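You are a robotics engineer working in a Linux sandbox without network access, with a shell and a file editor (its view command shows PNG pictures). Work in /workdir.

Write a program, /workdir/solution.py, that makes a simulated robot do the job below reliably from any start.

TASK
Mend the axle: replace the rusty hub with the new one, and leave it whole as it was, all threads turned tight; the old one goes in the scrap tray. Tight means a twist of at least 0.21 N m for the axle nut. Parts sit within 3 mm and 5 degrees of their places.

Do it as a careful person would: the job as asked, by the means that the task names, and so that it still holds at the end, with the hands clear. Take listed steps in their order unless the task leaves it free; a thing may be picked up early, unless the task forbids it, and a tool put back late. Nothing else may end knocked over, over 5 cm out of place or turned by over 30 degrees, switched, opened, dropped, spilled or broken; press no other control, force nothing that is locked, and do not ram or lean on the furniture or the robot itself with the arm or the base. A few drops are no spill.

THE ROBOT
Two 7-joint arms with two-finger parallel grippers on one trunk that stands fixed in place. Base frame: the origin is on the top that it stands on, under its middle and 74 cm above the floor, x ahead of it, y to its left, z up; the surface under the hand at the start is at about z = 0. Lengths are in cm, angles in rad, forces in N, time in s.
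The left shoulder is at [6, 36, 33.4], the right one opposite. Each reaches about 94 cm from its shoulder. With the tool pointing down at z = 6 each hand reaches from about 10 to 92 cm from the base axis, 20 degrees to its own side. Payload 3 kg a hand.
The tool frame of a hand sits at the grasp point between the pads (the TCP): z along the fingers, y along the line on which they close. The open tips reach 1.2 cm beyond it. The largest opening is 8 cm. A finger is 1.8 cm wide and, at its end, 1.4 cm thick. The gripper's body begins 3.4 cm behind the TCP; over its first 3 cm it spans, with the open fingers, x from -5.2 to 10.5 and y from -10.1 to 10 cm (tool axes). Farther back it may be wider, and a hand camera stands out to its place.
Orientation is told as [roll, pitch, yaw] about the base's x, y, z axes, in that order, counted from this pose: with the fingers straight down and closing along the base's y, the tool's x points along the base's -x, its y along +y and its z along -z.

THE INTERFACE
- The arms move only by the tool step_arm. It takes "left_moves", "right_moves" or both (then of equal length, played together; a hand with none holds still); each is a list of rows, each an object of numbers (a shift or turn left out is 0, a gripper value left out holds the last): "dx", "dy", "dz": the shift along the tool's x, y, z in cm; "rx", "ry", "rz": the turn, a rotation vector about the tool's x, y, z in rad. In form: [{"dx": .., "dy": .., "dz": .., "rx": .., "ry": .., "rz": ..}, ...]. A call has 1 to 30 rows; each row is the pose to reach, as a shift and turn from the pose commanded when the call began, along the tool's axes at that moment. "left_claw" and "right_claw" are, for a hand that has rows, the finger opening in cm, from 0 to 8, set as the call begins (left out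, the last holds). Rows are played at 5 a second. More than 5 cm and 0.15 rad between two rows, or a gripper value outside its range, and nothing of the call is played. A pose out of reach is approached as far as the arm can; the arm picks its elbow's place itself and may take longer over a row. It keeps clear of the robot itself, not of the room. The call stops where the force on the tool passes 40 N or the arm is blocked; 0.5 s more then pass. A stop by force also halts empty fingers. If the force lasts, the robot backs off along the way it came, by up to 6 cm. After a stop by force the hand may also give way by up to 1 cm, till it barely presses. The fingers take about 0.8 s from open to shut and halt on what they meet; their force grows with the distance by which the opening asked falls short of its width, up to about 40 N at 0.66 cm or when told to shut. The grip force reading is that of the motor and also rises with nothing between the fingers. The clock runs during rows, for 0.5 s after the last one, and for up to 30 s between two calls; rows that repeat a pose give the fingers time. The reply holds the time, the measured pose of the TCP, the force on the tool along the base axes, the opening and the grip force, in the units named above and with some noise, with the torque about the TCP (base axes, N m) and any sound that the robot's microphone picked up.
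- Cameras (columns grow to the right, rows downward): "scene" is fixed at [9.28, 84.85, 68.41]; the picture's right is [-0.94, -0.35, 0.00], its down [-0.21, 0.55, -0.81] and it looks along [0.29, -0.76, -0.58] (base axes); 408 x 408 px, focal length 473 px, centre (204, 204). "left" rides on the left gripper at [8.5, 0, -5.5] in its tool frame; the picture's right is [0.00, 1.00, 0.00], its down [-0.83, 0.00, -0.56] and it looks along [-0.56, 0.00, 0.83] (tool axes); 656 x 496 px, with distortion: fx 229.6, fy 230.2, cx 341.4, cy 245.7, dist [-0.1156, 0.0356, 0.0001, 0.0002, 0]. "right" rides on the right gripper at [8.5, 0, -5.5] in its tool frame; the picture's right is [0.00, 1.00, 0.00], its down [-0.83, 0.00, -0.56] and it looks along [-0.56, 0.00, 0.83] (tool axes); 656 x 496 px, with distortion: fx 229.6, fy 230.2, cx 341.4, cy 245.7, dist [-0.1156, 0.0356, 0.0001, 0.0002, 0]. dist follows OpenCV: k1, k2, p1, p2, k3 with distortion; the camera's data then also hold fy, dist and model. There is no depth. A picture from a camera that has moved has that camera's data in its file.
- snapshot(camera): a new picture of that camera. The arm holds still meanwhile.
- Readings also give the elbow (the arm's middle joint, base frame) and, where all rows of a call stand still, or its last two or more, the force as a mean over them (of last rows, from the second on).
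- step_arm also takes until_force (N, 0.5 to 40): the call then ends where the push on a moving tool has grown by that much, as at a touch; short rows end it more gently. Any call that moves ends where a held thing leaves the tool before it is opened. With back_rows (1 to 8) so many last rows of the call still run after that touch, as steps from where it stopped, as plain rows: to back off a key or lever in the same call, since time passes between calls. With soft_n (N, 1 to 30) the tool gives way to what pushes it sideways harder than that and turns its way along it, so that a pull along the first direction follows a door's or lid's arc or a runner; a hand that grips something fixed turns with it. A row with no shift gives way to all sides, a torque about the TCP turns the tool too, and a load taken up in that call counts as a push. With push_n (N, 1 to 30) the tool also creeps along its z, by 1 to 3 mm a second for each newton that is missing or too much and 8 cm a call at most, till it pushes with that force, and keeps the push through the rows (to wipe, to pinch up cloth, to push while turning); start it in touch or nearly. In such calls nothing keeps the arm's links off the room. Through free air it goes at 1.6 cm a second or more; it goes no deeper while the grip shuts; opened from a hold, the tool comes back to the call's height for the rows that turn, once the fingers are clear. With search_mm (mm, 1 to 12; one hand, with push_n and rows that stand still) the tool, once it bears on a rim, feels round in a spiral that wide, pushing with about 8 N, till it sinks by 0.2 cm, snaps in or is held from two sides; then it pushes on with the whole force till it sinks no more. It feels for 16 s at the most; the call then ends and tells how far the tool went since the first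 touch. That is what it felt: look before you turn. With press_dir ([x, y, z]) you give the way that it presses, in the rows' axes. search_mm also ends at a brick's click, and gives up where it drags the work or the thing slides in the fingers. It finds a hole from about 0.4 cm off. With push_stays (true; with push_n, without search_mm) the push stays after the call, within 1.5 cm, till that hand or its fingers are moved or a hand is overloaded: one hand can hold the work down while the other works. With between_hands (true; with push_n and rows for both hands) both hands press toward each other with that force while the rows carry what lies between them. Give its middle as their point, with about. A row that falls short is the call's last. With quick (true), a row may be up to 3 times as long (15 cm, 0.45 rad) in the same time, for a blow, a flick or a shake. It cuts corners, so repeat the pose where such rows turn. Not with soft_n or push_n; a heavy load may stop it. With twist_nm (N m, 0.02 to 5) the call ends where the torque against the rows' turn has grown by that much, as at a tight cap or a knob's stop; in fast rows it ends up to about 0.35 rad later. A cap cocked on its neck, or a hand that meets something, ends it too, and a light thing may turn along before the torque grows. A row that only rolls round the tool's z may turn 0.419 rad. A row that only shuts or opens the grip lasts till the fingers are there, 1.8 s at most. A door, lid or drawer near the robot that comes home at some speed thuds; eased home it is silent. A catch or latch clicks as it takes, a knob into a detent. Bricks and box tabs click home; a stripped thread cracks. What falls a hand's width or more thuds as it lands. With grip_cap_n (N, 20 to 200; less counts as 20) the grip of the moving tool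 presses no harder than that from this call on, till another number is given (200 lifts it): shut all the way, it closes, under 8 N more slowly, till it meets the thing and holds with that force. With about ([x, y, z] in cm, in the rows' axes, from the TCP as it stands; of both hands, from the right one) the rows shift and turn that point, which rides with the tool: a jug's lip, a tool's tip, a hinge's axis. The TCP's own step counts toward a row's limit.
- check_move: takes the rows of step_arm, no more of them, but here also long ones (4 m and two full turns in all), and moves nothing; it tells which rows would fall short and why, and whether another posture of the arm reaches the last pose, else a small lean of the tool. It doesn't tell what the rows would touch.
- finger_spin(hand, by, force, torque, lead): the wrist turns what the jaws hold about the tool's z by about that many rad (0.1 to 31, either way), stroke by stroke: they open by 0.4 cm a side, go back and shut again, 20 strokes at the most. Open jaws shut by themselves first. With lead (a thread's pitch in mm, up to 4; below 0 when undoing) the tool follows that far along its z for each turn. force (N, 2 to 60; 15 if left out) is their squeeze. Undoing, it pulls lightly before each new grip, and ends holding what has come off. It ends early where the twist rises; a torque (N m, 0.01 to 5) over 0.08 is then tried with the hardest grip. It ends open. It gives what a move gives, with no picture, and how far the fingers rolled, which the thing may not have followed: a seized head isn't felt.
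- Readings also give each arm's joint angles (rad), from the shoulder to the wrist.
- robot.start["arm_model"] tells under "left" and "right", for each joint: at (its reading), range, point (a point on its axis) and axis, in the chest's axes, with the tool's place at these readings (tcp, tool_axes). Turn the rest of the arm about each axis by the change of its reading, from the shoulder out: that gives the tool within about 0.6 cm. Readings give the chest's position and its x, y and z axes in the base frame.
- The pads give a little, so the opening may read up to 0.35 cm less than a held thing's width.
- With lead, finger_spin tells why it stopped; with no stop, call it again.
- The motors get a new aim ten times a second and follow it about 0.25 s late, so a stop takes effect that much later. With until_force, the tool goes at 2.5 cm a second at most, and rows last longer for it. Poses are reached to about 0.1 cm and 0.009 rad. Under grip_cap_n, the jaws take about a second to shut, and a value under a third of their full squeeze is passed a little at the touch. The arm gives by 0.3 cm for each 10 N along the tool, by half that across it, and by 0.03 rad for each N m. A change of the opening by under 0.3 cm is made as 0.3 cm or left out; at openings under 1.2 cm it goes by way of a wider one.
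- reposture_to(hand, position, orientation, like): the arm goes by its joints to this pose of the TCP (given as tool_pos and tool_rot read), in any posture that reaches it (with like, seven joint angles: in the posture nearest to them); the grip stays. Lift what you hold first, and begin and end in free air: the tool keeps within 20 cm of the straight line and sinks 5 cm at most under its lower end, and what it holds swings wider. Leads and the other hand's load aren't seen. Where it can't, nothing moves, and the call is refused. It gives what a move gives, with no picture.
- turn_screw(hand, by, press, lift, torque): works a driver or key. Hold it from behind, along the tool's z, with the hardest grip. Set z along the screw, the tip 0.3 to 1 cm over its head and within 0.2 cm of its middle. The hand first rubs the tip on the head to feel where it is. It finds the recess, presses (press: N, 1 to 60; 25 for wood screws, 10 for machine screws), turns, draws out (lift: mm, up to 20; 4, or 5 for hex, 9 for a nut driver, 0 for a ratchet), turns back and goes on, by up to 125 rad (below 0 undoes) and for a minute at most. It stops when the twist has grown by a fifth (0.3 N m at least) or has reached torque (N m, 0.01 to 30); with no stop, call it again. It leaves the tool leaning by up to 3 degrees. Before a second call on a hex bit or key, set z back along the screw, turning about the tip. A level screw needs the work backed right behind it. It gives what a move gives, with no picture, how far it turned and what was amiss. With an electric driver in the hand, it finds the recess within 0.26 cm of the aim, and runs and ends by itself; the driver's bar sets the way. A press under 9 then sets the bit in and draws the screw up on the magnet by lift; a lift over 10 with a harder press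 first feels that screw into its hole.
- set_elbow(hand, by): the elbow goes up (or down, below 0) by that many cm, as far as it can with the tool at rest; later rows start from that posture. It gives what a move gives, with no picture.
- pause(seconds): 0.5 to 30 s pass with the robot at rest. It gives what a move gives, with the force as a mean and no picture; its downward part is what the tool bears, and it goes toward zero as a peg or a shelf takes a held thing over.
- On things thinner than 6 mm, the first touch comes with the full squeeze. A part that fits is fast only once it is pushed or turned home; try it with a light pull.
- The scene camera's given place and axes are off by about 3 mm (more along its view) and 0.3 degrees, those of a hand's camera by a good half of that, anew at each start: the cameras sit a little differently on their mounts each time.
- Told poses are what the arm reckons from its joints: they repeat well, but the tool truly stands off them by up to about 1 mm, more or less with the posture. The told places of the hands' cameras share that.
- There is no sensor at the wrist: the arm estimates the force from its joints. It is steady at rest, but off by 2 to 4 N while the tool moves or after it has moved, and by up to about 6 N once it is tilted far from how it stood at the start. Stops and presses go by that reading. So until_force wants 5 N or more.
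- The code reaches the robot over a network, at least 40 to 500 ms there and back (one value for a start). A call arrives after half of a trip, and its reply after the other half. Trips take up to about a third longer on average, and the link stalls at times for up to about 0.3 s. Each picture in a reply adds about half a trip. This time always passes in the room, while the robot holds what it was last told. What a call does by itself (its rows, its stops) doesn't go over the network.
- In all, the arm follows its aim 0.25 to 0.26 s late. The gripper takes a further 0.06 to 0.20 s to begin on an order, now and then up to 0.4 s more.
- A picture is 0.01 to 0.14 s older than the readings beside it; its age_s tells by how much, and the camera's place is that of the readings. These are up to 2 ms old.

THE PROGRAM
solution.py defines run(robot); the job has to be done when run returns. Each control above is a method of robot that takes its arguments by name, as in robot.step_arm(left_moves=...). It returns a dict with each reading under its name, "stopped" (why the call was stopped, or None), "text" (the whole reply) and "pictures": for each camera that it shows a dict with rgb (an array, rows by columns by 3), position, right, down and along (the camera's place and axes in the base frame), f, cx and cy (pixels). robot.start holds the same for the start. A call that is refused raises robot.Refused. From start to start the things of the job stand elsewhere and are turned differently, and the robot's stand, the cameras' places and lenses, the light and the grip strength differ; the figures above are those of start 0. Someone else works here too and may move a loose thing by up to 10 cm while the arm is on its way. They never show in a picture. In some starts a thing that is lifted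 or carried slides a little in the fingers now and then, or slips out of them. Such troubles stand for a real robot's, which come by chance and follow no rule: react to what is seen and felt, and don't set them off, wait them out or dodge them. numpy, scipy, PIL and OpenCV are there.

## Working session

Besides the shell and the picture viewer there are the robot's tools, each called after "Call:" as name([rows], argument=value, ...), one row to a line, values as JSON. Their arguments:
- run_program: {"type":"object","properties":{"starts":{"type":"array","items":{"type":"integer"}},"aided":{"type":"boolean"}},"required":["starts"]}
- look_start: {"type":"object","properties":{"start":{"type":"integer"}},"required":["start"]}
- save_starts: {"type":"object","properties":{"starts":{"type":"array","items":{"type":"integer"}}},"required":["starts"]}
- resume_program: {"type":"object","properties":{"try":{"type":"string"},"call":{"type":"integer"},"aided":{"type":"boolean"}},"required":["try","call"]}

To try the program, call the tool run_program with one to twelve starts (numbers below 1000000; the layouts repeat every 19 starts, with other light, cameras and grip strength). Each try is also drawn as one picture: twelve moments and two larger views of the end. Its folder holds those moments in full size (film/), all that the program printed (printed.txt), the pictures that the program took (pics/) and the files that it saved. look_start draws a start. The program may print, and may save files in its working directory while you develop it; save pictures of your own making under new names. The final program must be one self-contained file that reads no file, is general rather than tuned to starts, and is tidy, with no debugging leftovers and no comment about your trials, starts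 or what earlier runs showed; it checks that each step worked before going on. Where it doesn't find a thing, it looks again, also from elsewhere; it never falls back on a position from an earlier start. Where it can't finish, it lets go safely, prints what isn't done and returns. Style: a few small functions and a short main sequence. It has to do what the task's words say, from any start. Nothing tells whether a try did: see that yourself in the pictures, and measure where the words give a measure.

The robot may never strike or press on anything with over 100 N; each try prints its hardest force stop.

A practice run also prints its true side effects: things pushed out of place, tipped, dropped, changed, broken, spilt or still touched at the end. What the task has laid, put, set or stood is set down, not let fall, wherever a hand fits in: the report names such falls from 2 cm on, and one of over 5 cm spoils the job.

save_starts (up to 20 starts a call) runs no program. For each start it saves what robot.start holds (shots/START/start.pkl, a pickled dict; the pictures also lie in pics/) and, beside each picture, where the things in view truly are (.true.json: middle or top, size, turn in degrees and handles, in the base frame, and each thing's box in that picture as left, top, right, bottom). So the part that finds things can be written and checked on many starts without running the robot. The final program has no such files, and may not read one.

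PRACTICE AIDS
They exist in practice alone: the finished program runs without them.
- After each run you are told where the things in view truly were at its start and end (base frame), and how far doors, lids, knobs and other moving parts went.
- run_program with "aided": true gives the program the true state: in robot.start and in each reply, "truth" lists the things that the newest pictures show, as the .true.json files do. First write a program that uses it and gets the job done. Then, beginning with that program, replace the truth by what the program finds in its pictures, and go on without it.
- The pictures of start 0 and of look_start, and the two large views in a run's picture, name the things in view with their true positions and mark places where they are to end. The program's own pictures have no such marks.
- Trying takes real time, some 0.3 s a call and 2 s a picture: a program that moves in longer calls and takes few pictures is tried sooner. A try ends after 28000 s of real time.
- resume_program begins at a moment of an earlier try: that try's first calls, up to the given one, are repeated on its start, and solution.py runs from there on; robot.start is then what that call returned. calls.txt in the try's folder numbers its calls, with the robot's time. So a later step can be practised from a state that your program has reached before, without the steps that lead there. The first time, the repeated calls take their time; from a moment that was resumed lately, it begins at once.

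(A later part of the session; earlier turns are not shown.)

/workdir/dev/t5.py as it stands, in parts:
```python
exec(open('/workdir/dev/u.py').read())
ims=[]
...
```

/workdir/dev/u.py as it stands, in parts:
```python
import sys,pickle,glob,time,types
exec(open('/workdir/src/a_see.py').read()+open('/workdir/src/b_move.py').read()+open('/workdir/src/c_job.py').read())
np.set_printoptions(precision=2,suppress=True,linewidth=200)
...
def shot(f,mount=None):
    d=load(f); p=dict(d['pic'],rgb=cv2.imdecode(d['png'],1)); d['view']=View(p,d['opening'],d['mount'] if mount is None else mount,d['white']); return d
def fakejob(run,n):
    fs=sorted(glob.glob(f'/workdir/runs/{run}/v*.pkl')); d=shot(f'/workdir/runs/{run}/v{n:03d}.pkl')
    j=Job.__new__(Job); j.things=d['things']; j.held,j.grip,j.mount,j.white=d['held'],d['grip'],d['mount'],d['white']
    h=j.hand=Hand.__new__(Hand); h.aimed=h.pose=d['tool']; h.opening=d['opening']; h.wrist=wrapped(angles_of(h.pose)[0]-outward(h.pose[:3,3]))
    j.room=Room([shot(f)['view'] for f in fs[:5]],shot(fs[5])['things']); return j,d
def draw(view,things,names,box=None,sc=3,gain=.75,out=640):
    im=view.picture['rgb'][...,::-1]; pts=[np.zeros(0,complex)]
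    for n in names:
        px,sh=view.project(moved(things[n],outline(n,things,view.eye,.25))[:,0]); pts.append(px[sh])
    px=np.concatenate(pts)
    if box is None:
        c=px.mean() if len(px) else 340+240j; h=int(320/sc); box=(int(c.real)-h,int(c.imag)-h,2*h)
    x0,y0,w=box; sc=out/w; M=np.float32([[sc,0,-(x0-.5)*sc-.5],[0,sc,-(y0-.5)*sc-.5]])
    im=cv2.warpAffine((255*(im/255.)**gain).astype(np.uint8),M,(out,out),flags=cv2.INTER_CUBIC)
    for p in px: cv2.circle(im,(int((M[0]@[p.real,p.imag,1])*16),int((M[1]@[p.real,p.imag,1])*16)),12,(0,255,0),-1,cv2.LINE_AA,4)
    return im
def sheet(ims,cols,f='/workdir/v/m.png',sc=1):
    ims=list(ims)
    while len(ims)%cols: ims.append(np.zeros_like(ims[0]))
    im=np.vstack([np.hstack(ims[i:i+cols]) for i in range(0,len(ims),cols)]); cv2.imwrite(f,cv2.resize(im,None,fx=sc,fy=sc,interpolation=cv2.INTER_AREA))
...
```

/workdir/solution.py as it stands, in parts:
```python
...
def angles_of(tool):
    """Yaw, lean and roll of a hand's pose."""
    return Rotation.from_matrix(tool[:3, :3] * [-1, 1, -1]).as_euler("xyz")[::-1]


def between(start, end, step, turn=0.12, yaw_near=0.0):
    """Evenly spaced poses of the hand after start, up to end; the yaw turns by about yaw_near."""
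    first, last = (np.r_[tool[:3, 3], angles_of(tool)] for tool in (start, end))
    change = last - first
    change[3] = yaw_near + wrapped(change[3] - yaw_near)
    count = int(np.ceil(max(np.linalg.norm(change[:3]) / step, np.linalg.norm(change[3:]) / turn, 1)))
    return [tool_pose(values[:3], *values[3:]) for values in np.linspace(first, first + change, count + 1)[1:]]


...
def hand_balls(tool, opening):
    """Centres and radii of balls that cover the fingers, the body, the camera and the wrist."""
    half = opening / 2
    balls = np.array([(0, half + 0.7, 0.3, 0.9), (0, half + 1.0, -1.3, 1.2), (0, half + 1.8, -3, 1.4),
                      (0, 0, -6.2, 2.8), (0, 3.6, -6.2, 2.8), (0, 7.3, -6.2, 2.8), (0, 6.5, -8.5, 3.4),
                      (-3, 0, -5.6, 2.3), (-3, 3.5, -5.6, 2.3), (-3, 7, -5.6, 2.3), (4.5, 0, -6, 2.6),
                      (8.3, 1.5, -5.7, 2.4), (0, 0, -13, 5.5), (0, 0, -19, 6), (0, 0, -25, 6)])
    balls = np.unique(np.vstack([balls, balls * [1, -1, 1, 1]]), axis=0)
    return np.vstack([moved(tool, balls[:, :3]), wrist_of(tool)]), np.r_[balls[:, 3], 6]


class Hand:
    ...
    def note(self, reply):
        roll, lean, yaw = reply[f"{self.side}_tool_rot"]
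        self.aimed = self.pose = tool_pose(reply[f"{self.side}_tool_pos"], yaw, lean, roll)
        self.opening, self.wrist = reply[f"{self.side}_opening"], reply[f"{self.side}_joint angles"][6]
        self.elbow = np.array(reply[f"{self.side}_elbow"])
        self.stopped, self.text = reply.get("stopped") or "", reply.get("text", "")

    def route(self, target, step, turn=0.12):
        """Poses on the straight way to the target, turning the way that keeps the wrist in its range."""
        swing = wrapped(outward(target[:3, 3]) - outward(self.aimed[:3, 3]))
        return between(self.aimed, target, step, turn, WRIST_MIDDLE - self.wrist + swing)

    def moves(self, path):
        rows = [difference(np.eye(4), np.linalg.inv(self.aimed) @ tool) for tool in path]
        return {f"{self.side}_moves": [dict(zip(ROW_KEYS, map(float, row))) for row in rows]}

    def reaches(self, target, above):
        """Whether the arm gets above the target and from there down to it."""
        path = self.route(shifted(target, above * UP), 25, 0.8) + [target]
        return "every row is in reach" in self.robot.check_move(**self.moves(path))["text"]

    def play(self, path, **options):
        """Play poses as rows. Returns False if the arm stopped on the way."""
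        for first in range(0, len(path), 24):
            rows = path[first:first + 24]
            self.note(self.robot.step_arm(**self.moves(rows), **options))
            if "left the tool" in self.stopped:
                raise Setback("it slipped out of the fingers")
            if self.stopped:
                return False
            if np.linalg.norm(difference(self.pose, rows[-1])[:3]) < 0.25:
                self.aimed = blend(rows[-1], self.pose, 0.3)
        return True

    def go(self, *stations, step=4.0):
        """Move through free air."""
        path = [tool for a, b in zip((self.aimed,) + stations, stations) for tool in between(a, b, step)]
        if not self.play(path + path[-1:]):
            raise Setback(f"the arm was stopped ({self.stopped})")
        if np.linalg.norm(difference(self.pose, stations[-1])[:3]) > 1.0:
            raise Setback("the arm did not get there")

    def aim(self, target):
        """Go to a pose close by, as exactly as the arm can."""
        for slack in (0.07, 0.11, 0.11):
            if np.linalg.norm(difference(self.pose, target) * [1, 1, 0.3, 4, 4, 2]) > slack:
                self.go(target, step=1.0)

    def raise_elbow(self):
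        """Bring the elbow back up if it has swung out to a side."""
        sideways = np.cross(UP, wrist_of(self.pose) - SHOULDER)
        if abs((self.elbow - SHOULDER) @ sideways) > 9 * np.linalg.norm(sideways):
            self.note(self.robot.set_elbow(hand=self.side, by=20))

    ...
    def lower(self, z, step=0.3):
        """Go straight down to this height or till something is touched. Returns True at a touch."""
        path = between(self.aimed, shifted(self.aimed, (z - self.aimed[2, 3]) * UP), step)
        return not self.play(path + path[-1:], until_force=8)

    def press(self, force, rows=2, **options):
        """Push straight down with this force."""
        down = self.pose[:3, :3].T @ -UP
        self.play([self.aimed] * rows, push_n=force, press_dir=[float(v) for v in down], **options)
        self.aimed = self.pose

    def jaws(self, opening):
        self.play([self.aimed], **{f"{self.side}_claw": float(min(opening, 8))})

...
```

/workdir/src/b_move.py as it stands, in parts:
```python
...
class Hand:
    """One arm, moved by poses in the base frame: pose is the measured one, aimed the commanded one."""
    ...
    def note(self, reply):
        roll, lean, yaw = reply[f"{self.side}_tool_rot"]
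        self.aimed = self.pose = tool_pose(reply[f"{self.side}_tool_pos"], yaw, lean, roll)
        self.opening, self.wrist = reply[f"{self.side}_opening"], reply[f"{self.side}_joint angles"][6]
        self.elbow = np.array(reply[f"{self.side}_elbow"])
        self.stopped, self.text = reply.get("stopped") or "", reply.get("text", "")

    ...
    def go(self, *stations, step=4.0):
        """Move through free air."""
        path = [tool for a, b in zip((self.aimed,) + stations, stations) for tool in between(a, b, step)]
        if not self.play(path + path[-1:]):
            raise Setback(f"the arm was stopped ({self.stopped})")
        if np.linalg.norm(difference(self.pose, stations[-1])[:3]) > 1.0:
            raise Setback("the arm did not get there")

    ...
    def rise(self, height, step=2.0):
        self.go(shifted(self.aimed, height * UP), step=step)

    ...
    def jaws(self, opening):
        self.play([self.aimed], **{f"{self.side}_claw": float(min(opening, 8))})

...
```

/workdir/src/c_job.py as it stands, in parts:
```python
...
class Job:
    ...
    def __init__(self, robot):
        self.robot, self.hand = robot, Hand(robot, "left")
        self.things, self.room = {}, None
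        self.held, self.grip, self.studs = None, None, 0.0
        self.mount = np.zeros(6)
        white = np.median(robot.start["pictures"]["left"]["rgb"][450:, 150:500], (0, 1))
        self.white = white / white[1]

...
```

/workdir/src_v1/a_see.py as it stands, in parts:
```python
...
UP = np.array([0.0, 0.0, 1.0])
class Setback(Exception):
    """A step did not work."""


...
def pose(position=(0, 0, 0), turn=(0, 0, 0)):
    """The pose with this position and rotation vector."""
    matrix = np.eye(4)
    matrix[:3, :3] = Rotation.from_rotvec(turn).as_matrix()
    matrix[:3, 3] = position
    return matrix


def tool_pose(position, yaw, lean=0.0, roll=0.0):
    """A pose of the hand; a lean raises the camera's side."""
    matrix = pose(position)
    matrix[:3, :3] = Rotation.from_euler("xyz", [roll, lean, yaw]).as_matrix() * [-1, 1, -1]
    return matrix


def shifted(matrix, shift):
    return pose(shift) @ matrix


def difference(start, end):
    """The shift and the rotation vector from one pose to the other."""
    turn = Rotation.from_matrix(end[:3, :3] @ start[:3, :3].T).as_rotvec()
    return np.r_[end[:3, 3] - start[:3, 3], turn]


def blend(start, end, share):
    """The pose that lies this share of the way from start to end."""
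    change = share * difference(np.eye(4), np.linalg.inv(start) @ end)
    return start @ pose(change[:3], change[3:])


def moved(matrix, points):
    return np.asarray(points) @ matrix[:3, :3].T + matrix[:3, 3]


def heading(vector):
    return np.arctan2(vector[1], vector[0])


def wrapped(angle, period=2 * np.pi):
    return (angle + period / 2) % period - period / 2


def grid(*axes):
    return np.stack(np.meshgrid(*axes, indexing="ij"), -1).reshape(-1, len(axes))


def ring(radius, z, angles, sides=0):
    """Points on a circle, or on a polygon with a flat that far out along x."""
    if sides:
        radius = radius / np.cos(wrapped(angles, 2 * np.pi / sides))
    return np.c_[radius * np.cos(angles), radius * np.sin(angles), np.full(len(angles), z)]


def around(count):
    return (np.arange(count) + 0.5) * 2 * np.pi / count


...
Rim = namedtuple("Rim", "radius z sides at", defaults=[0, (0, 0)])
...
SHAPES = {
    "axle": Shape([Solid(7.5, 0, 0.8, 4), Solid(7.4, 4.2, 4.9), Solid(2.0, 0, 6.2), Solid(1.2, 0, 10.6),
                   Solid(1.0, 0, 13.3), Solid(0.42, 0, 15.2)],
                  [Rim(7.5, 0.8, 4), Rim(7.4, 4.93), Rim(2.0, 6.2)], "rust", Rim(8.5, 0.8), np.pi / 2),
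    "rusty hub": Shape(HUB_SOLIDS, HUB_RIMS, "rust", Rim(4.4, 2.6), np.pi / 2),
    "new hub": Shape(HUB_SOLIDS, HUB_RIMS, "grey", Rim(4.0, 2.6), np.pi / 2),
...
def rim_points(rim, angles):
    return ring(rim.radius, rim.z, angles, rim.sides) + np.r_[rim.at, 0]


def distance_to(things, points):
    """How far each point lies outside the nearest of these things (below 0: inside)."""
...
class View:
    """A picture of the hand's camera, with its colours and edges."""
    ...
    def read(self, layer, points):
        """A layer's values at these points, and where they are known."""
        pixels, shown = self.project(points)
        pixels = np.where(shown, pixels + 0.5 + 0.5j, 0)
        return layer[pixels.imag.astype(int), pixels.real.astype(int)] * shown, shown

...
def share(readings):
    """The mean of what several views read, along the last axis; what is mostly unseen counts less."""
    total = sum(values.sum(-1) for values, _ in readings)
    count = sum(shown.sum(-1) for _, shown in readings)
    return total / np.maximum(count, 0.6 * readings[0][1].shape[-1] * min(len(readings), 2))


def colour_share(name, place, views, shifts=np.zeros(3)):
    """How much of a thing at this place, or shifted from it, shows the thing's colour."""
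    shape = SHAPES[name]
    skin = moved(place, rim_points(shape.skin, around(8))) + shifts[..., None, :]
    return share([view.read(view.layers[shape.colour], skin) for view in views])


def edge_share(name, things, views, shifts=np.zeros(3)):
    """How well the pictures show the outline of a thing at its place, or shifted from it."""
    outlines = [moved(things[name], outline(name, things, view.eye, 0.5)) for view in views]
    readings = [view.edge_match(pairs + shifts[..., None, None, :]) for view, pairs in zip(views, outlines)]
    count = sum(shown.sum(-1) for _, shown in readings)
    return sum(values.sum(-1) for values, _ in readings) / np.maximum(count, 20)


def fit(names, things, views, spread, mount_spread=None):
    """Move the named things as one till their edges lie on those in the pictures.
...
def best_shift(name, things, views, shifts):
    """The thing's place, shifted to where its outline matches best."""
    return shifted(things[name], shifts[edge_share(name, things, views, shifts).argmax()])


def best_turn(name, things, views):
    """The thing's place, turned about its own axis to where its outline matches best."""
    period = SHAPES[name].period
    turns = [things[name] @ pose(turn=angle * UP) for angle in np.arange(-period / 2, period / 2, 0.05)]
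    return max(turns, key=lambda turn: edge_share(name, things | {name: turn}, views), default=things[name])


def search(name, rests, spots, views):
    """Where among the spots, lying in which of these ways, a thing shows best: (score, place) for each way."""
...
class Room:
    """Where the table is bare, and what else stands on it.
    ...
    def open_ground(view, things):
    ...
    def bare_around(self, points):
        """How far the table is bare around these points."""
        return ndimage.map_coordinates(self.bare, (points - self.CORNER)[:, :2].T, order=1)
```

View /workdir/v/m.png

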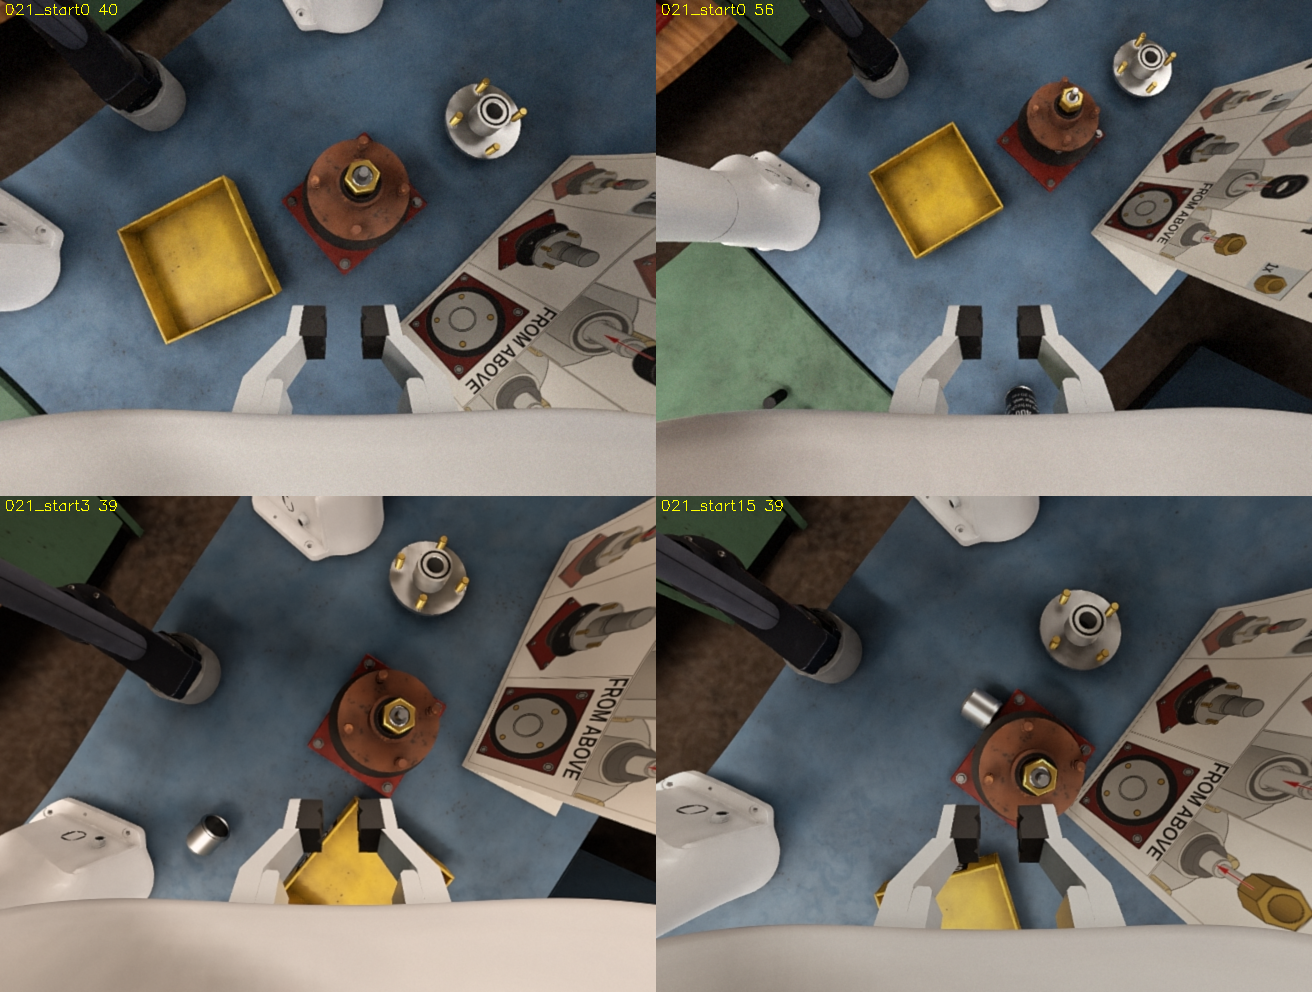

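```bash
cd /workdir && grep -l -i "left the tool\|lost\|slip" runs/01[234]_*/*.txt | head -30; for f in $(grep -l -i "left the tool" runs/01[234]_*/printed.txt); do echo "== $f"; grep -i -B2 -A2 "left the tool" $f | cut -c1-230 | head -14; done | head -150
```

```text
runs/012_start7/printed.txt
runs/013_start7/printed.txt
runs/014_start19/printed.txt
runs/014_start23/printed.txt
runs/014_start33/printed.txt
runs/014_start35/printed.txt
runs/014_start7/printed.txt
== runs/012_start7/printed.txt
EV cap1 [0, 0, 22] 33.2 [29.91  9.02 22.  ] 2.87 0.0 ['stopped in row 2 (left hand): the held thing left the tool; the commanded pose is now the measured one'] ([30.0, 9.0, 13.8], 0)
LOST {'name': 'dust cap', 'centre': [30.0, 9.0, 13.8], 'size': [4.7, 4.7, 4.4], 'yaw': -87.0, 'tilt': 0, 'foot_top_z': [11.6, 16.0]}
   truth: []
== runs/013_start7/printed.txt
EV hub1 [29.5 34.4 10. ] 110.5 [29.4  34.44 10.07] 0.28 0.0 ['stopped in row 2 (right hand): the held thing left the tool; the commanded pose is now the measured one'] ([28.8, 36.2, 2.6], 0)
LOST {'name': 'new hub', 'centre': [28.8, 36.2, 2.6], 'size': [12.2, 12.2, 5.2], 'yaw': 37.0, 'tilt': 0, 'foot_top_z': [0.0, 5.2]}
   truth: []
== runs/014_start19/printed.txt
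EV dust cap [43. -1. 23.] 82.1 [43.02 -1.05 22.98] 1.15 0.0 ['heard: thud', 'stopped in row 5 (left hand): the held thing left the tool; the commanded pose is now the measured one'] ([27.2, 2.6, 3.2], 72)
LOST dust cap [35. 14.  0.] ([31.1, 1.8, 2.2], 180)
TIPPED {'name': 'dust cap', 'centre': [31.1, 1.8, 2.2], 'size': [4.7, 4.7, 4.4], 'yaw': -150.0, 'tilt': 180, 'foot_top_z': [0.0, 4.5]}
== runs/014_start23/printed.txt
EV dust cap [35.  4. 23.] 57.8 [34.96  3.98 23.02] 3.46 0.2 ['stopped in row 2 (left hand): the held thing left the tool; the commanded pose is now the measured one'] ([35.0, 4.0, 13.8], 0)
LOST dust cap [35.  4.  0.] ([35.0, 4.0, 13.8], 0)
EV new hub [38.5 22.7 23. ] 140.9 [38.51 22.68 22.17] 0.0 4.6 ['stopped in row 5 (left hand): the held thing left the tool; the commanded pose is now the measured one'] ([38.3, 17.7, 2.6], 0)
LOST new hub [38.5 22.7  0. ] ([38.3, 17.7, 2.6], 0)
LOST new hub [38.3 17.7  0. ] ([38.3, 17.7, 2.6], 0)
EV new hub [35.  4. 24.] 190.7 [35.02  3.87 23.97] 2.45 0.1 ['heard: snap', 'stopped in row 5 (left hand): the held thing left the tool; the commanded pose is now the measured one'] ([36.0, 19.9, 3.4], 172)
LOST new hub [38.2 17.8  0. ] ([35.9, 20.4, 2.6], 180)
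TIPPED {'name': 'new hub', 'centre': [35.9, 20.4, 2.6], 'size': [12.2, 12.2, 5.2], 'yaw': -44.0, 'tilt': 180, 'foot_top_z': [0.0, 5.2]}
== runs/014_start33/printed.txt
SLID new hub [ 0.1   0.03 -3.11  0.  ] [ 0.07  0.   -3.5   0.  ] t 162.5 new hub [38.1 27.4 23. ] [38.03 27.5  23.  ] 5.15 []
EV new hub [38.1 27.4 23. ] 208.2 [38.02 27.43 22.7 ] 2.17 0.1 ['heard: thud', 'stopped in row 5 (left hand): the held thing left the tool; the commanded pose is now the measured one'] ([40.6, 32.0, 2.6], 1)
LOST new hub [38.3 27.4  0. ] ([40.6, 32.0, 2.6], 0)
SLID new hub [-0.04 -0.07 -3.13  0.  ] [ 0.11  0.06 -3.15  0.2 ] t 227.2 new hub [38.1 27.4 23. ] [38.29 27.44 22.95] 5.14 []
SLID new hub [ 0.06  0.06 -3.21  0.2 ] [-0.01 -0.01 -3.14  0.  ] t 233.3 new hub [40.6 32.   7.7] [40.61 32.01  7.84] 5.14 []
SLID new hub [-0.03  0.03 -3.16  0.  ] [-0.08  0.   -3.61  0.  ] t 284.1 new hub [35.  9. 24.] [34.98  9.2  24.01] 5.02 []
SLID new hub [-0.04  0.03 -3.52  0.  ] [-0.4   0.24 -4.26  0.  ] t 290.5 go [41.1  32.06  6.86] 0.0 ['stopped in row 8 (left hand): the held thing left the tool; the commanded pose is now the measured one']
EV go 290.5 [41.1  32.06  6.86] 0.0 24.9 ['stopped in row 8 (left hand): the held thing left the tool; the commanded pose is now the measured one'] ([40.7, 32.3, 2.6], 0)
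== runs/014_start35/printed.txt
EV dust cap [35.  9. 23.] 118.0 [37.55  4.23 22.98] 0.0 0.1 ['heard: thud', 'stopped in row 4 (left hand): the held thing left the tool; the commanded pose is now the measured one'] ([47.1, -4.2, 2.7], 107)
LOST dust cap [35.  9.  0.] ([82.6, 34.1, -71.4], 100)
TIPPED {'name': 'dust cap', 'centre': [154.3, 42.6, -71.6], 'size': [4.7, 4.7, 4.4], 'yaw': 7.0, 'tilt': 90, 'foot_top_z': [-74.0, -69.3]}
== runs/014_start7/printed.txt
EV dust cap [30.  9. 23.] 85.2 [29.94  9.04 23.03] 1.57 0.1 ['stopped in row 2 (left hand): the held thing left the tool; the commanded pose is now the measured one'] ([29.9, 8.2, 14.4], 24)
LOST dust cap [30.  9.  0.] ([29.9, 8.2, 14.4], 24)
TIPPED {'name': 'dust cap', 'centre': [29.9, 8.2, 14.4], 'size': [4.7, 4.7, 4.4], 'yaw': -82.0, 'tilt': 24, 'foot_top_z': [11.3, 17.5]}
```

```bash
cd /workdir && cat src/a_see.py src/b_move.py > solution.py && cat >> solution.py <<'E'
def run(robot):
    np.set_printoptions(precision=2, suppress=True, linewidth=200)
    def show(tag, r): print(tag, r['time'], r['left_tool_pos'], r['left_tool_rot'], 'q', np.array(r['left_joint angles']), 'el', r['left_elbow'], 'op', r['left_opening'], r['stopped'], [l for l in r['text'].split('\n') if 'rolled' in l or 'reach' in l])
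    show('start', robot.start)
    h = Hand(robot, 'left'); t0 = h.pose.copy()
    h.rise(5)
    for by in (20, -3, -3, -3, -3):
        r = robot.set_elbow(hand='left', by=by); show(f'elbow {by}', r); h.note(r)
    h.go(t0, step=1)
    show('down', robot.pause(seconds=0.5))
    h.jaws(4.5)
    for k in range(2):
        r = robot.finger_spin(hand='left', by=-8, force=30, lead=-1.5); show('spin', r)
E
grep -n "^5[0-4] " runs/021_start9/calls.txt
```

```text
50:50 78.4 s step_arm
51:51 78.5 s snapshot
52:52 80.5 s step_arm
53:53 83.5 s step_arm
54:54 83.5 s snapshot
```

Call:
resume_program(try="021_start9", call=51)

```text
start 9: the program ran to its end; ended at 95 s after 11 calls; force stops 0; side effects: none; picture: runs/022_start9/film.png
truly, at the start (base frame, cm): new hub middle [33.5, 40.9, 2.6], turned 100.0 degrees; dust cap middle [30.0, 19.0, 13.7], turned -90.0 degrees; rusty hub middle [30.0, 19.0, 8.8], turned -90.0 degrees; scrap tray top [19.9, -10.1, 0.4], turned -121.0 degrees; wheel hub leaflet middle [56.3, 30.8, 13.3], turned -89.0 degrees; rust loosener can middle [63.0, -24.0, 11.0], turned -110.0 degrees
truly, at the end (base frame, cm): new hub middle [33.5, 40.9, 2.6], turned 100.0 degrees; thrust spacer middle [30.0, 19.0, 11.9], turned -90.0 degrees; axle nut middle [30.0, 19.0, 13.0], turned -90.0 degrees; dust cap middle [34.8, 4.3, 2.2], turned -79.0 degrees; rusty hub middle [30.0, 19.0, 8.8], turned -90.0 degrees; scrap tray top [19.9, -10.1, 0.4], turned -121.0 degrees; wheel hub leaflet middle [56.3, 30.8, 13.3], turned -89.0 degrees; scrap tray middle [19.9, -10.1, 1.8], turned -121.0 degrees
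start 78.5 [30.03, 19.12, 18.42] [0.0, 0.0, -0.52] q [ 0.69 -0.54 -0.11  3.03 -0.09  0.65  0.15] el [-0.61, 42.62, 64.7] op 5.86 None []
elbow 20 80.8 [29.99, 19.15, 23.4] [0.0, 0.002, -0.519] q [ 0.69 -0.7  -0.09  2.98 -0.08  0.86  0.15] el [-4.3, 45.51, 62.9] op 5.86 None ['left hand out of reach, approached as far as the arm can: row 1']
elbow -3 82.2 [30.0, 19.14, 23.4] [0.0, 0.0, -0.52] q [ 1.14 -0.81 -0.61  2.95 -0.53  0.96  0.49] el [2.8, 54.39, 60.19] op 5.86 None []
elbow -3 83.3 [30.0, 19.15, 23.42] [0.0, 0.0, -0.518] q [ 1.31 -0.9  -0.79  2.93 -0.7   1.06  0.62] el [6.12, 58.1, 57.52] op 5.86 None []
elbow -3 84.3 [29.99, 19.14, 23.41] [0.0, 0.0, -0.52] q [ 1.43 -1.01 -0.91  2.92 -0.82  1.15  0.71] el [9.01, 60.7, 54.6] op 5.86 None []
elbow -3 85.3 [30.0, 19.14, 23.42] [0.0, 0.002, -0.518] q [ 1.5  -1.09 -0.98  2.91 -0.89  1.23  0.77] el [11.0, 62.21, 52.2] op 5.86 None []
down 88.3 [29.97, 19.07, 18.45] [0.0, 0.0, -0.52] q [ 1.53 -0.98 -1.14  2.95 -1.04  1.07  0.81] el [12.49, 60.69, 53.8] op 5.86 None []
spin 92.5 [29.99, 19.06, 18.42] [0.0, 0.0, -0.52] q [ 1.53 -0.98 -1.14  2.95 -1.04  1.07  0.81] el [12.61, 60.61, 53.81] op 0.0 the jaws are shut, and hold nothing ['fingers rolled: 0.0']
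spin 94.6 [29.99, 19.06, 18.42] [0.0, 0.0, -0.52] q [ 1.53 -0.98 -1.14  2.95 -1.04  1.07  0.81] el [12.61, 60.61, 53.81] op 0.0 the jaws are shut, and hold nothing ['fingers rolled: 0.0']
```

Call:
resume_program(try="021_start9", call=53)

```text
start 9: the program ran to its end; ended at 225 s after 11 calls; force stops 0; side effects: none; picture: runs/023_start9/film.png
truly, at the start (base frame, cm): new hub middle [33.5, 40.9, 2.6], turned 100.0 degrees; dust cap middle [30.0, 19.0, 13.7], turned -90.0 degrees; rusty hub middle [30.0, 19.0, 8.8], turned -90.0 degrees; scrap tray top [19.9, -10.1, 0.4], turned -121.0 degrees; wheel hub leaflet middle [56.3, 30.8, 13.3], turned -89.0 degrees; rust loosener can middle [63.0, -24.0, 11.0], turned -110.0 degrees
truly, at the end (base frame, cm): new hub middle [33.5, 40.9, 2.6], turned 100.0 degrees; thrust spacer middle [30.0, 19.0, 11.9], turned -90.0 degrees; axle nut middle [30.0, 19.0, 13.3], turned -70.0 degrees; dust cap middle [34.8, 4.3, 2.2], turned -79.0 degrees; rusty hub middle [30.0, 19.0, 8.8], turned -90.0 degrees; scrap tray top [19.9, -10.1, 0.4], turned -121.0 degrees; wheel hub leaflet middle [56.3, 30.8, 13.3], turned -89.0 degrees; scrap tray middle [19.9, -10.1, 1.8], turned -121.0 degrees
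start 83.5 [29.95, 19.12, 13.69] [0.0, 0.0, -1.041] q [ 1.14 -0.41 -0.71  3.03 -0.57  0.5  -0.05] el [8.09, 44.41, 64.89] op 5.86 None []
elbow 20 86.0 [29.92, 19.12, 18.76] [0.0, 0.0, -1.041] q [ 0.86 -0.58 -0.33  3.03 -0.28  0.69 -0.24] el [1.1, 45.8, 64.2] op 5.86 None ['left hand out of reach, approached as far as the arm can: row 1']
elbow -3 87.5 [29.94, 19.1, 18.77] [0.0, 0.0, -1.042] q [ 1.23 -0.7  -0.79  2.99 -0.68  0.81  0.04] el [6.19, 52.92, 61.3] op 5.86 None []
elbow -3 88.5 [29.94, 19.1, 18.76] [0.0, 0.0, -1.04] q [ 1.38 -0.81 -0.97  2.97 -0.85  0.92  0.17] el [9.0, 56.72, 58.5] op 5.86 None []
elbow -3 89.5 [29.94, 19.09, 18.76] [0.0, 0.0, -1.04] q [ 1.49 -0.93 -1.08  2.96 -0.98  1.03  0.25] el [11.3, 59.62, 55.3] op 5.86 None []
elbow -3 90.5 [29.95, 19.1, 18.76] [0.0, 0.0, -1.042] q [ 1.55 -1.03 -1.15  2.94 -1.06  1.12  0.3 ] el [13.0, 61.5, 52.51] op 5.86 None []
down 94.0 [29.99, 19.17, 13.69] [0.0, 0.0, -1.041] q [ 1.51 -0.64 -1.19  2.98 -1.01  0.71  0.24] el [12.58, 52.8, 60.59] op 5.86 None []
spin 159.1 [30.07, 18.94, 13.72] [0.002, -0.004, 0.71] q [ 1.11 -0.39 -0.66  3.03 -0.53  0.49  1.68] el [7.88, 43.69, 65.12] op 4.56 None ['fingers rolled: -4.922']
spin 225.2 [29.97, 19.01, 13.87] [0.005, 0.007, 0.342] q [ 1.08 -0.39 -0.62  3.03 -0.48  0.49  1.27] el [7.39, 43.5, 65.2] op 4.56 None ['fingers rolled: -7.994']
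```

```bash
cd /workdir && cat > src/b_move.py <<'E'


# ---------------------------------------------------------------- the arms

WRIST_MIDDLE = -0.785  # of the last joint's range
ROW_KEYS = ("dx", "dy", "dz", "rx", "ry", "rz")


def angles_of(tool):
    """Yaw, lean and roll of a hand's pose."""
    return Rotation.from_matrix(tool[:3, :3] * [-1, 1, -1]).as_euler("xyz")[::-1]


def between(start, end, step, turn=0.12, yaw_near=0.0):
    """Evenly spaced poses of the hand after start, up to end; the yaw turns by about yaw_near."""
    first, last = (np.r_[tool[:3, 3], angles_of(tool)] for tool in (start, end))
    change = last - first
    change[3] = yaw_near + wrapped(change[3] - yaw_near)
    count = int(np.ceil(max(np.linalg.norm(change[:3]) / step, np.linalg.norm(change[3:]) / turn, 1)))
    return [tool_pose(values[:3], *values[3:]) for values in np.linspace(first, first + change, count + 1)[1:]]


class Hand:
    """One arm with its camera, moved by poses in the base frame: pose is the measured one, aimed the commanded."""

    def __init__(self, robot, side):
        self.robot, self.side, self.sign = robot, side, 1 if side == "left" else -1
        self.shoulder = np.array([6.0, 36.0 * self.sign, 33.4])
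        self.rest = tool_pose((32, 60 * self.sign, 48), 0.7 * self.sign)
        self.mount = np.zeros(6)  # how far the camera sits off its told place
        self.white = np.median(robot.start["pictures"][side]["rgb"][450:, 150:500], (0, 1))  # the gripper's body
        self.note(robot.start)

    def note(self, reply):
        roll, lean, yaw = reply[f"{self.side}_tool_rot"]
        self.aimed = self.pose = tool_pose(reply[f"{self.side}_tool_pos"], yaw, lean, roll)
        self.opening, self.elbow = reply[f"{self.side}_opening"], np.array(reply[f"{self.side}_elbow"])
        self.twist = reply[f"{self.side}_joint angles"][6]
        self.stopped, self.text = reply.get("stopped") or "", reply.get("text", "")

    def look(self):
        picture = self.robot.snapshot(camera=self.side)["pictures"][self.side]
        return View(picture, self.opening, self.mount, self.white / self.white[1])

    def span(self, points):
        """How far out from the shoulder these points lie."""
        return np.linalg.norm((points - self.shoulder)[..., :2], axis=-1)

    def yaw_at(self, point, twist=0.0):
        """The hand's yaw at this point with the last joint at this angle."""
        return heading(point - self.shoulder) + self.sign * twist

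    def twist_at(self, tool):
        """The last joint's angle at this pose."""
        turn = self.sign * (angles_of(tool)[0] - self.yaw_at(tool[:3, 3]))
        return WRIST_MIDDLE + wrapped(turn - WRIST_MIDDLE)

    def wrist_at(self, tool):
        """Where the forearm ends at this pose."""
        behind = moved(tool, (0, 0, -21))
        inward = np.cross(tool[:3, 2], np.cross(self.shoulder - behind, tool[:3, 2]))
        return behind + 8.8 * inward / np.linalg.norm(inward)

    def balls(self, tool, opening):
        """Centres and radii of balls that cover the fingers, the body, the camera and the wrist."""
        half = opening / 2
        balls = np.array([(0, half + 0.7, 0.3, 0.9), (0, half + 1.0, -1.3, 1.2), (0, half + 1.8, -3, 1.4),
                          (0, 0, -6.2, 2.8), (0, 3.6, -6.2, 2.8), (0, 7.3, -6.2, 2.8), (0, 6.5, -8.5, 3.4),
                          (-3, 0, -5.6, 2.3), (-3, 3.5, -5.6, 2.3), (-3, 7, -5.6, 2.3), (4.5, 0, -6, 2.6),
                          (8.3, 1.5, -5.7, 2.4), (0, 0, -13, 5.5), (0, 0, -19, 6), (0, 0, -25, 6)])
        balls = np.unique(np.vstack([balls, balls * [1, -1, 1, 1]]), axis=0)
        return np.vstack([moved(tool, balls[:, :3]), self.wrist_at(tool)]), np.r_[balls[:, 3], 6]

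    def route(self, target, step, turn=0.12):
        """Poses on the straight way to the target, turning the way that keeps the wrist in its range."""
        swing = wrapped(self.yaw_at(target[:3, 3]) - self.yaw_at(self.aimed[:3, 3]))
        return between(self.aimed, target, step, turn, swing + self.sign * (WRIST_MIDDLE - self.twist))

    def moves(self, path):
        rows = [difference(np.eye(4), np.linalg.inv(self.aimed) @ tool) for tool in path]
        return {f"{self.side}_moves": [dict(zip(ROW_KEYS, map(float, row))) for row in rows]}

    def reaches(self, target, above):
        """Whether the arm gets above the target and from there down to it."""
        path = self.route(shifted(target, above * UP), 25, 0.8) + [target]
        return "every row is in reach" in self.robot.check_move(**self.moves(path))["text"]

    def play(self, path, **options):
        """Play poses as rows. Returns False if the arm stopped on the way."""
        for first in range(0, len(path), 24):
            rows = path[first:first + 24]
            self.note(self.robot.step_arm(**self.moves(rows), **options))
            if "left the tool" in self.stopped:
                raise Setback("it slipped out of the fingers")
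            if self.stopped:
                return False
            if np.linalg.norm(difference(self.pose, rows[-1])[:3]) < 0.25:
                self.aimed = blend(rows[-1], self.pose, 0.3)
        return True

    def go(self, *stations, step=4.0):
        """Move through free air."""
        path = [tool for a, b in zip((self.aimed,) + stations, stations) for tool in between(a, b, step)]
        if not self.play(path + path[-1:]):
            raise Setback(f"the arm was stopped ({self.stopped})")
        if np.linalg.norm(difference(self.pose, stations[-1])[:3]) > 1.0:
            raise Setback("the arm did not get there")

    def aim(self, target):
        """Go to a pose close by, as exactly as the arm can."""
        for slack in (0.07, 0.11, 0.11):
            if np.linalg.norm(difference(self.pose, target) * [1, 1, 0.3, 4, 4, 2]) > slack:
                self.go(target, step=1.0)

    def raise_elbow(self):
        """Bring the elbow back up if it has swung out to a side."""
        sideways = np.cross(UP, self.wrist_at(self.pose) - self.shoulder)
        if abs((self.elbow - self.shoulder) @ sideways) > 9 * np.linalg.norm(sideways):
            self.note(self.robot.set_elbow(hand=self.side, by=20))

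    def rise(self, height, step=2.0):
        self.go(shifted(self.aimed, height * UP), step=step)

    def lower(self, z, step=0.3):
        """Go straight down to this height or till something is touched. Returns True at a touch."""
        path = between(self.aimed, shifted(self.aimed, (z - self.aimed[2, 3]) * UP), step)
        return not self.play(path + path[-1:], until_force=8)

    def press(self, force, rows=2, **options):
        """Push straight down with this force."""
        down = self.pose[:3, :3].T @ -UP
        self.play([self.aimed] * rows, push_n=force, press_dir=[float(v) for v in down], **options)
        self.aimed = self.pose

    def jaws(self, opening):
        self.play([self.aimed], **{f"{self.side}_claw": float(min(opening, 8))})

    def spin(self, way, till, **options):
        """Turn the nut between the fingers down (1) or up (-1) its thread, till the arm tells this reason."""
        for _ in range(6):
            self.note(self.robot.finger_spin(hand=self.side, by=25 * way, force=30, lead=1.5 * way, **options))
            if self.stopped:
                break
        if till not in self.stopped:
            raise Setback(f"it does not turn as it should ({self.stopped or 'no end'})")
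E
cat > src/c_bench.py <<'E'


# ---------------------------------------------------------------- what is where

Part = namedtuple("Part", "seat grip width height lean")
HUB = Part(seat=6.2, grip=4.75, width=5.2, height=5.2, lean=0.65)  # the lean keeps the palm off the axle's tip
PARTS = {"cap": Part(11.5, 2.7, 4.7, 4.4, 0.0), "nut": Part(12.3, 1.4, 3.0, 1.4, 0.0),
         "spacer": Part(11.4, 1.38, 3.55, 0.9, 0.0), "rusty hub": HUB, "new hub": HUB}
LEAST_MATCH = {"cap": 0.45, "nut": 0.5, "spacer": 0.42, "rusty hub": 0.28, "new hub": 0.4, "tray": 0.5}
AXLE_TIP, THREAD_START, TRAY_FLOOR = 15.2, 13.3, 0.4
LEANS = (-0.4, 0.9)  # as far as the hand can lean close to the table
TABLE = grid(np.arange(0, 80, 0.5), np.arange(-55, 70, 0.5), [0.0])


def middle(name, place):
    return moved(place, SHAPES[name].solids[0].high / 2 * UP if name not in PARTS else PARTS[name].height / 2 * UP)


def hull(name, place):
    """Points on the corners of a thing."""
    return moved(place, np.concatenate([rim_points(Rim(solid.radius, z, solid.sides, solid.at), around(24))
                                        for solid in SHAPES[name].solids for z in (solid.low, solid.high)]))


def resting(name, place, spot):
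    """A thing that is turned like this, let down with its middle over the spot."""
    return shifted(place, spot - np.r_[middle(name, place)[:2], hull(name, place)[:, 2].min()])


def tilt_of(place):
    return np.arccos(np.clip(place[2, 2], -1, 1))


def upright(place):
    return tilt_of(place) < 0.12


def propped(place):
    """Whether a part that is turned like this needs something to lean on."""
    return abs(np.sin(2 * tilt_of(place))) > 0.24


def rests(name, leaning=True):
    """The ways in which a thing may lie, each with its middle over the origin."""
    ways = [pose(turn=yaw * UP) for yaw in np.arange(0, SHAPES[name].period + 0.01, 0.13)]
    tilts = [(np.pi / 2, 24)] + [(np.pi, 1)] * (name == "cap") + [(0.25, 8), (0.5, 12), (0.8, 12)] * leaning
    if name in PARTS:
        ways += [pose(turn=yaw * UP) @ pose(turn=(0, tilt, 0)) for tilt, count in tilts for yaw in around(count)]
    return [resting(name, way, np.zeros(3)) for way in ways]


class Bench(dict):
    """The places of the things of the job, by name, and the room around them."""

    room = None

    def others(self, *names):
        return {name: place for name, place in self.items() if name not in names}

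    def over_axle(self, point, within=2.0):
        return "axle" in self and np.hypot(*(point - self["axle"][:3, 3])[:2]) < within and point[2] > HUB.seat - 0.5

    def on_axle(self, name):
        return self.over_axle(middle(name, self[name]))

    def stack(self):
        return ["axle"] + [name for name in PARTS if name in self and self.on_axle(name)]

    def seat(self, name):
        return self["axle"] @ pose(PARTS[name].seat * UP)

    def seated(self, name):
        return np.linalg.norm(difference(self[name], self.seat(name))[:3]) < 0.3 and upright(self[name])

    def in_tray(self, name):
        corners = moved(np.linalg.inv(self["tray"]), hull(name, self[name]))
        return abs(corners[:, :2]).max() < 9.2 and corners[:, 2].min() < 1

    def ledges(self, name):
        """Where a thing can come to lie: on the bare table, on the other things and along the axle."""
        things, spots = self.others(name), [TABLE[self.room.bare_around(TABLE) > 0.5]]
        if name not in PARTS:
            return spots[0]
        for other, place in things.items():
            for solid in SHAPES[other].solids:
                if solid.radius > 3 and solid.bore < 0:
                    steps = np.arange(-solid.radius, solid.radius, 0.5)
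                    spots.append(moved(place, grid(steps, steps, [solid.high])))
        spots, half, steps = np.concatenate(spots), PARTS[name].height / 2, np.arange(-1.2, 1.3, 0.4)
        threaded = moved(self["axle"], grid(steps, steps, np.arange(PARTS[name].seat, AXLE_TIP + 0.1, 0.3)))
        return np.vstack([spots[distance_to(things, spots + half * UP) > 0.8 * half], threaded])

    def possible(self, name, place):
        """Whether a thing can lie like this among the others."""
        gap = distance_to(self.others(name), hull(name, place)).min()
        return gap > -0.5 and (gap < 0.8 or not propped(place))

    def free_spot(self, name, hands):
        """A roomy spot on the table near the axle, where these hands can come straight down."""
        spots = TABLE[::7]
        gaps = [distance_to(self.others(name), spots + z * UP) for z in (0.5, 4)] + [self.room.bare_around(spots) - 3]
        room = np.min(gaps, 0) - np.ptp(hull(name, pose())[:, 0]) / 2
        merit = np.minimum(room, 7) - 0.3 * np.linalg.norm(spots - self["axle"][:3, 3], axis=1)
        handy = np.all([abs(hand.span(spots) - 51) < 17 for hand in hands], 0)
        return spots[np.where(handy, merit + 3 * np.minimum(room - 2, 0), -np.inf).argmax()]

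    def grasps(self, name, ease):
        """The hand's poses for taking a part: the fingers close level and across its axis.

        A toppled part is taken at a lean that leaves room for turning it upright; ease changes the lean.
        """
        place, part, tilt = self[name], PARTS[name], tilt_of(self[name])
        ways = [(heading(place[:3, 2]), tilt), (heading(-place[:3, 2]), -tilt)]
        if np.sin(tilt) < 0.12:
            turns = np.arange(0, 6.28, SHAPES[name].period or np.pi / 8)
            ways = [(heading(place[:3, 1]) + turn, np.pi * (tilt > 1)) for turn in turns]
        point, tools = moved(place, (part.grip if tilt < 0.7 else part.height / 2) * UP), []
        for yaw, tilt_ahead in ways:
            lean = np.clip(np.clip(part.lean + tilt_ahead, *LEANS) + ease, *LEANS)
            lowest = hull(name, place)[:, 2].min() + 1.2 * np.cos(lean) + 0.9 * abs(np.sin(lean)) + 0.18
            tools.append(tool_pose(np.r_[point[:2], max(point[2], lowest)], yaw, lean))
        return tools

    def refine(self, name, place, views, reach):
        """Move a thing from this place to where it matches the pictures. Returns how well it does, and the place."""
        things, steps = self | {name: place}, np.arange(-reach, reach + 0.01, 0.125)
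        shifts, spread = grid(steps, steps, [0.0]), (0.3, 0.08, 0.0)
        if not upright(place):
            spread = (0.3, 0.3, 0.1)
        elif self.over_axle(place[:3, 3], 0.5):
            shifts, spread = grid([0.0], [0.0], steps), (0.1, 0.2, 0.03)
        things[name] = best_shift(name, things, views, shifts)
        things[name] = best_turn(name, things, views)
        things |= fit([name], things, views, spread)
        colour = colour_share(name, things[name], views)
        return edge_share(name, things, views) * min(colour / 0.5, 1), things[name]

    def measure(self, name, views, reach):
        """Correct a thing's place from pictures. Returns False if it isn't within reach of where it was."""
        match, place = self.refine(name, self[name], views, reach)
        if match > LEAST_MATCH[name]:
            self[name] = place
        return match > LEAST_MATCH[name]

    def measure_axle(self, view, *without):
        """Correct the axle's place for the arm's present posture."""
        self.update(fit([name for name in self.stack() if name not in without], self, [view], (0.08, 0.02, 0.0)))

    def guesses(self, name, views):
        """The likeliest places of a missing thing in these pictures."""
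        spots, guesses = self.ledges(name), []
        grounds = [Room.open_ground(view, self) for view in views]
        about = spots[:, None] + ring(np.ptp(hull(name, pose())[:, 0]) / 2 + 2, 0, around(8))
        spots = spots[share([view.read(ground, about) for view, ground in zip(views, grounds)]) > 0.4]
        spots = spots[colour_share(name, rests(name)[0], views, spots) > 0.25]
        while len(spots) and len(guesses) < 5:
            guess = search(name, rests(name, leaning=False), spots, views)[0][1]
            guesses.append(self.refine(name, guess, views, 0.25))
            spots = spots[np.linalg.norm((spots - middle(name, guess))[:, :2], axis=1) > 3]
        return [place for match, place in sorted(guesses, key=lambda item: -item[0]) if match > 0.4 * LEAST_MATCH[name]]

    def recognise(self, name, near, views):
        """Work out how a missing thing lies near this point. Returns False if it isn't there."""
        spots = self.ledges(name)
        spots = spots[np.linalg.norm((spots - near)[:, :2], axis=1) < 2.5]
        spots = (spots[:, None] + grid([0, 0.25], [0, 0.25], [0])).reshape(-1, 3)
        likely = [place for _, place in search(name, rests(name), spots, views)] if len(spots) else []
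        likely = [place for place in likely if propped(place)][:3] + [place for place in likely if not propped(place)][:3]
        fitted = [self.refine(name, place, views, 0.25) for place in likely]
        fitted = [(match - 0.08 * propped(place), place) for match, place in fitted if self.possible(name, place)]
        match, place = max(fitted, key=lambda item: item[0], default=(0, None))
        if match > LEAST_MATCH[name]:
            self[name] = place
        return name in self
E
cat > src/d_job.py <<'E'


# ---------------------------------------------------------------- the job

LOOK_LEAN = 0.6  # at this lean the camera looks straight down
LOOKOUTS = [(48, 45, 0.2), (50, 20, -0.3), (45, -12, -0.8), (26, 5, -1.0), (30, 30, -0.2)]  # x, y, yaw; left hand
TIGHT = 0.4  # N m
TRIES = 10


class Job:
    """The steps that the hands take on the bench. One hand works at a time while the other rests."""

    def __init__(self, robot):
        self.robot, self.bench = robot, Bench()
        self.hands = [Hand(robot, "left"), Hand(robot, "right")]
        self.hand, self.held, self.grip, self.studs = self.hands[0], None, None, 0.0

    # ------------------------------------------------------------ getting about

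    def clearance(self, tool, things, lifts=np.zeros(1)):
        """How far the hand and its load keep from everything, at this pose raised by each of the lifts."""
        points, radii = self.hand.balls(tool, self.hand.opening if self.held else 8)
        floor = (points[:, 2] - radii + 1.0).min() + lifts
        if self.held:
            load = hull(self.held, tool @ self.grip)
            points, radii = np.vstack([points, load]), np.r_[radii, np.zeros(len(load))]
        points = points + lifts[:, None, None] * UP
        gaps = np.minimum(distance_to(things, points), self.bench.room.gap(points) - 1) - radii
        return np.minimum(gaps.min(1), 3 * floor)

    def travel(self, target):
        """Go to the target, as low as the things in between allow."""
        path = [self.hand.aimed] + self.hand.route(target, 1.5)
        things, lifts = self.bench.others(self.held), np.arange(0, 32, 0.5)
        gaps = np.array([self.clearance(tool, things, lifts) for tool in path])
        need = lifts[np.argmax(gaps >= np.minimum(1.2, gaps.max(1, keepdims=True)), 1)]
        apart = abs(np.arange(len(path)) - np.arange(len(path))[:, None])
        need = (ndimage.maximum_filter1d(need, 3) - 2.0 * apart).max(1)
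        raised = [shifted(tool, lift * UP) for tool, lift in zip(path, need)]
        stride = 1 if self.held else 2
        self.hand.go(*raised[stride * (need[0] == 0):-1:stride], *raised[-1:] * int(need[-1] > 0), target, step=3.5)
        self.hand.raise_elbow()

    def choose(self, poses, ignore=(), above=0.0):
        """The roomiest and handiest of these poses that the arm reaches, coming down from above."""
        def merit(tool):
            span, twist = self.hand.span(moved(tool, (0, 0, -21))), self.hand.twist_at(tool)
            gap = self.clearance(tool, self.bench.others(*ignore))[0]
            awkward = 0.5 * abs(twist) + 0.25 * abs(twist - self.hand.twist) + 0.3 * max(0, 31 - span, span - 68)
            return min(gap, 2.5) + 4 * min(gap, 0) - awkward, gap

        for (_, gap), tool in sorted(((merit(tool), tool) for tool in poses), key=lambda item: -item[0][0])[:8]:
            if gap > -0.8 and self.hand.reaches(tool, above):
                return tool
        return None

    def hands_for(self, point, lean, first):
        """Both hands, the better one for working at this point and lean ahead of the other."""
        def strain(hand):
            return max(0, 33 - 26 * lean - hand.span(point), hand.span(point) - 72), hand is not first
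        return sorted(self.hands, key=strain)

    def fitter(self, name):
        """The hand that takes this part off the axle or puts it on."""
        return self.hands_for(self.bench["axle"][:3, 3], PARTS[name].lean, self.hands[0])[0]

    def use(self, hand):
        """Go on with this hand."""
        if hand is not self.hand:
            self.travel(self.hand.rest)
            self.hand = hand
        if not hand.mount.any():
            self.calibrate()

    # ------------------------------------------------------------ looking

    def look_down(self, point, height):
        """A picture from straight above a point."""
        for hand in self.hands_for(point, LOOK_LEAN, self.hand):
            self.use(hand)
            yaws = hand.yaw_at(point, np.arange(-2.4, 1.7, 0.4))
            for lift in (height, height + 8, height + 16):
                tool = self.choose([tool_pose(point + [2.5 * np.cos(yaw), 2.5 * np.sin(yaw), lift], yaw, LOOK_LEAN)
                                    for yaw in yaws])
                if tool is not None:
                    self.travel(tool)
                    return hand.look()
        raise Setback("there is no place to look from")

    def look_around(self, shift=0):
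        """Pictures of the table from high above."""
        hand, views = self.hand, []
        for x, y, yaw in LOOKOUTS:
            tool = tool_pose((x + shift, y * hand.sign, 36), yaw * hand.sign, LOOK_LEAN)
            if self.bench.room:
                self.travel(tool)
            else:
                hand.go(*hand.route(tool, 4.0))
            views.append(hand.look())
        return views

    def survey(self):
        """Find the axle, the new hub and the tray, and map the rest."""
        bench, views = self.bench, []
        wanted = {"rusty hub": [pose(HUB.seat * UP)], "new hub": [pose()], "tray": rests("tray")}
        self.hands[1].go(self.hands[1].rest)
        for shift in (0, -5, 5):
            views = self.look_around(shift)
            for name in wanted.keys() - bench.keys():
                match, place = bench.refine(name, search(name, wanted[name], TABLE, views)[0][1], views, 0.5)
                if match > LEAST_MATCH[name]:
                    bench[name] = place
            if len(bench) == len(wanted):
                break
        else:
            raise GiveUp(f"not found: {', '.join(wanted.keys() - bench.keys())}")
        bench["rusty hub"][2, 3] = HUB.seat
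        bench["axle"] = shifted(bench["rusty hub"], -HUB.seat * UP)
        bench["axle"] = best_turn("axle", bench, views)
        bench.update({name: bench.seat(name) for name in ("spacer", "nut", "cap")})
        bench.room = Room(views, bench)
        self.studs = heading(bench["rusty hub"][:3, 0]) - heading(bench["axle"][:3, 0])

    def calibrate(self):
        """Look at the axle from several sides, which tells its place and how the camera sits on the hand."""
        bench, views = self.bench, []
        above = bench["axle"][:3, 3] + 21 * UP
        for twist, lean in ((0, 0.55), (1.2, 0), (-2.0, 0), (-1.0, 0), (0, 0)):
            self.travel(tool_pose(above, self.hand.yaw_at(above, twist), lean))
            views.append(self.hand.look())
        places = fit(bench.stack(), bench, views, (0.5, 0.07, 0.0), [0.17] * 3 + [0.003] * 3)
        if edge_share("axle", bench | places, views) < 0.3:
            self.hand.mount[:] = 0
            raise Setback("the axle could not be measured")
        bench.update(places)

    def measure_grip(self, view):
        """See how the held part sits in the fingers. Returns False if it is far from how it was taken."""
        name, things = self.held, self.bench | {self.held: self.hand.pose @ self.grip}
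        things[name] = best_shift(name, things, [view], grid([0.0], [0.0], np.arange(-0.9, 0.5, 0.05)))
        things |= fit([name], things, [view], (0.1, 0.15, 0.03))
        seen = edge_share(name, things, [view]) > 0.3
        if seen:
            self.grip = np.linalg.inv(self.hand.pose) @ things[name]
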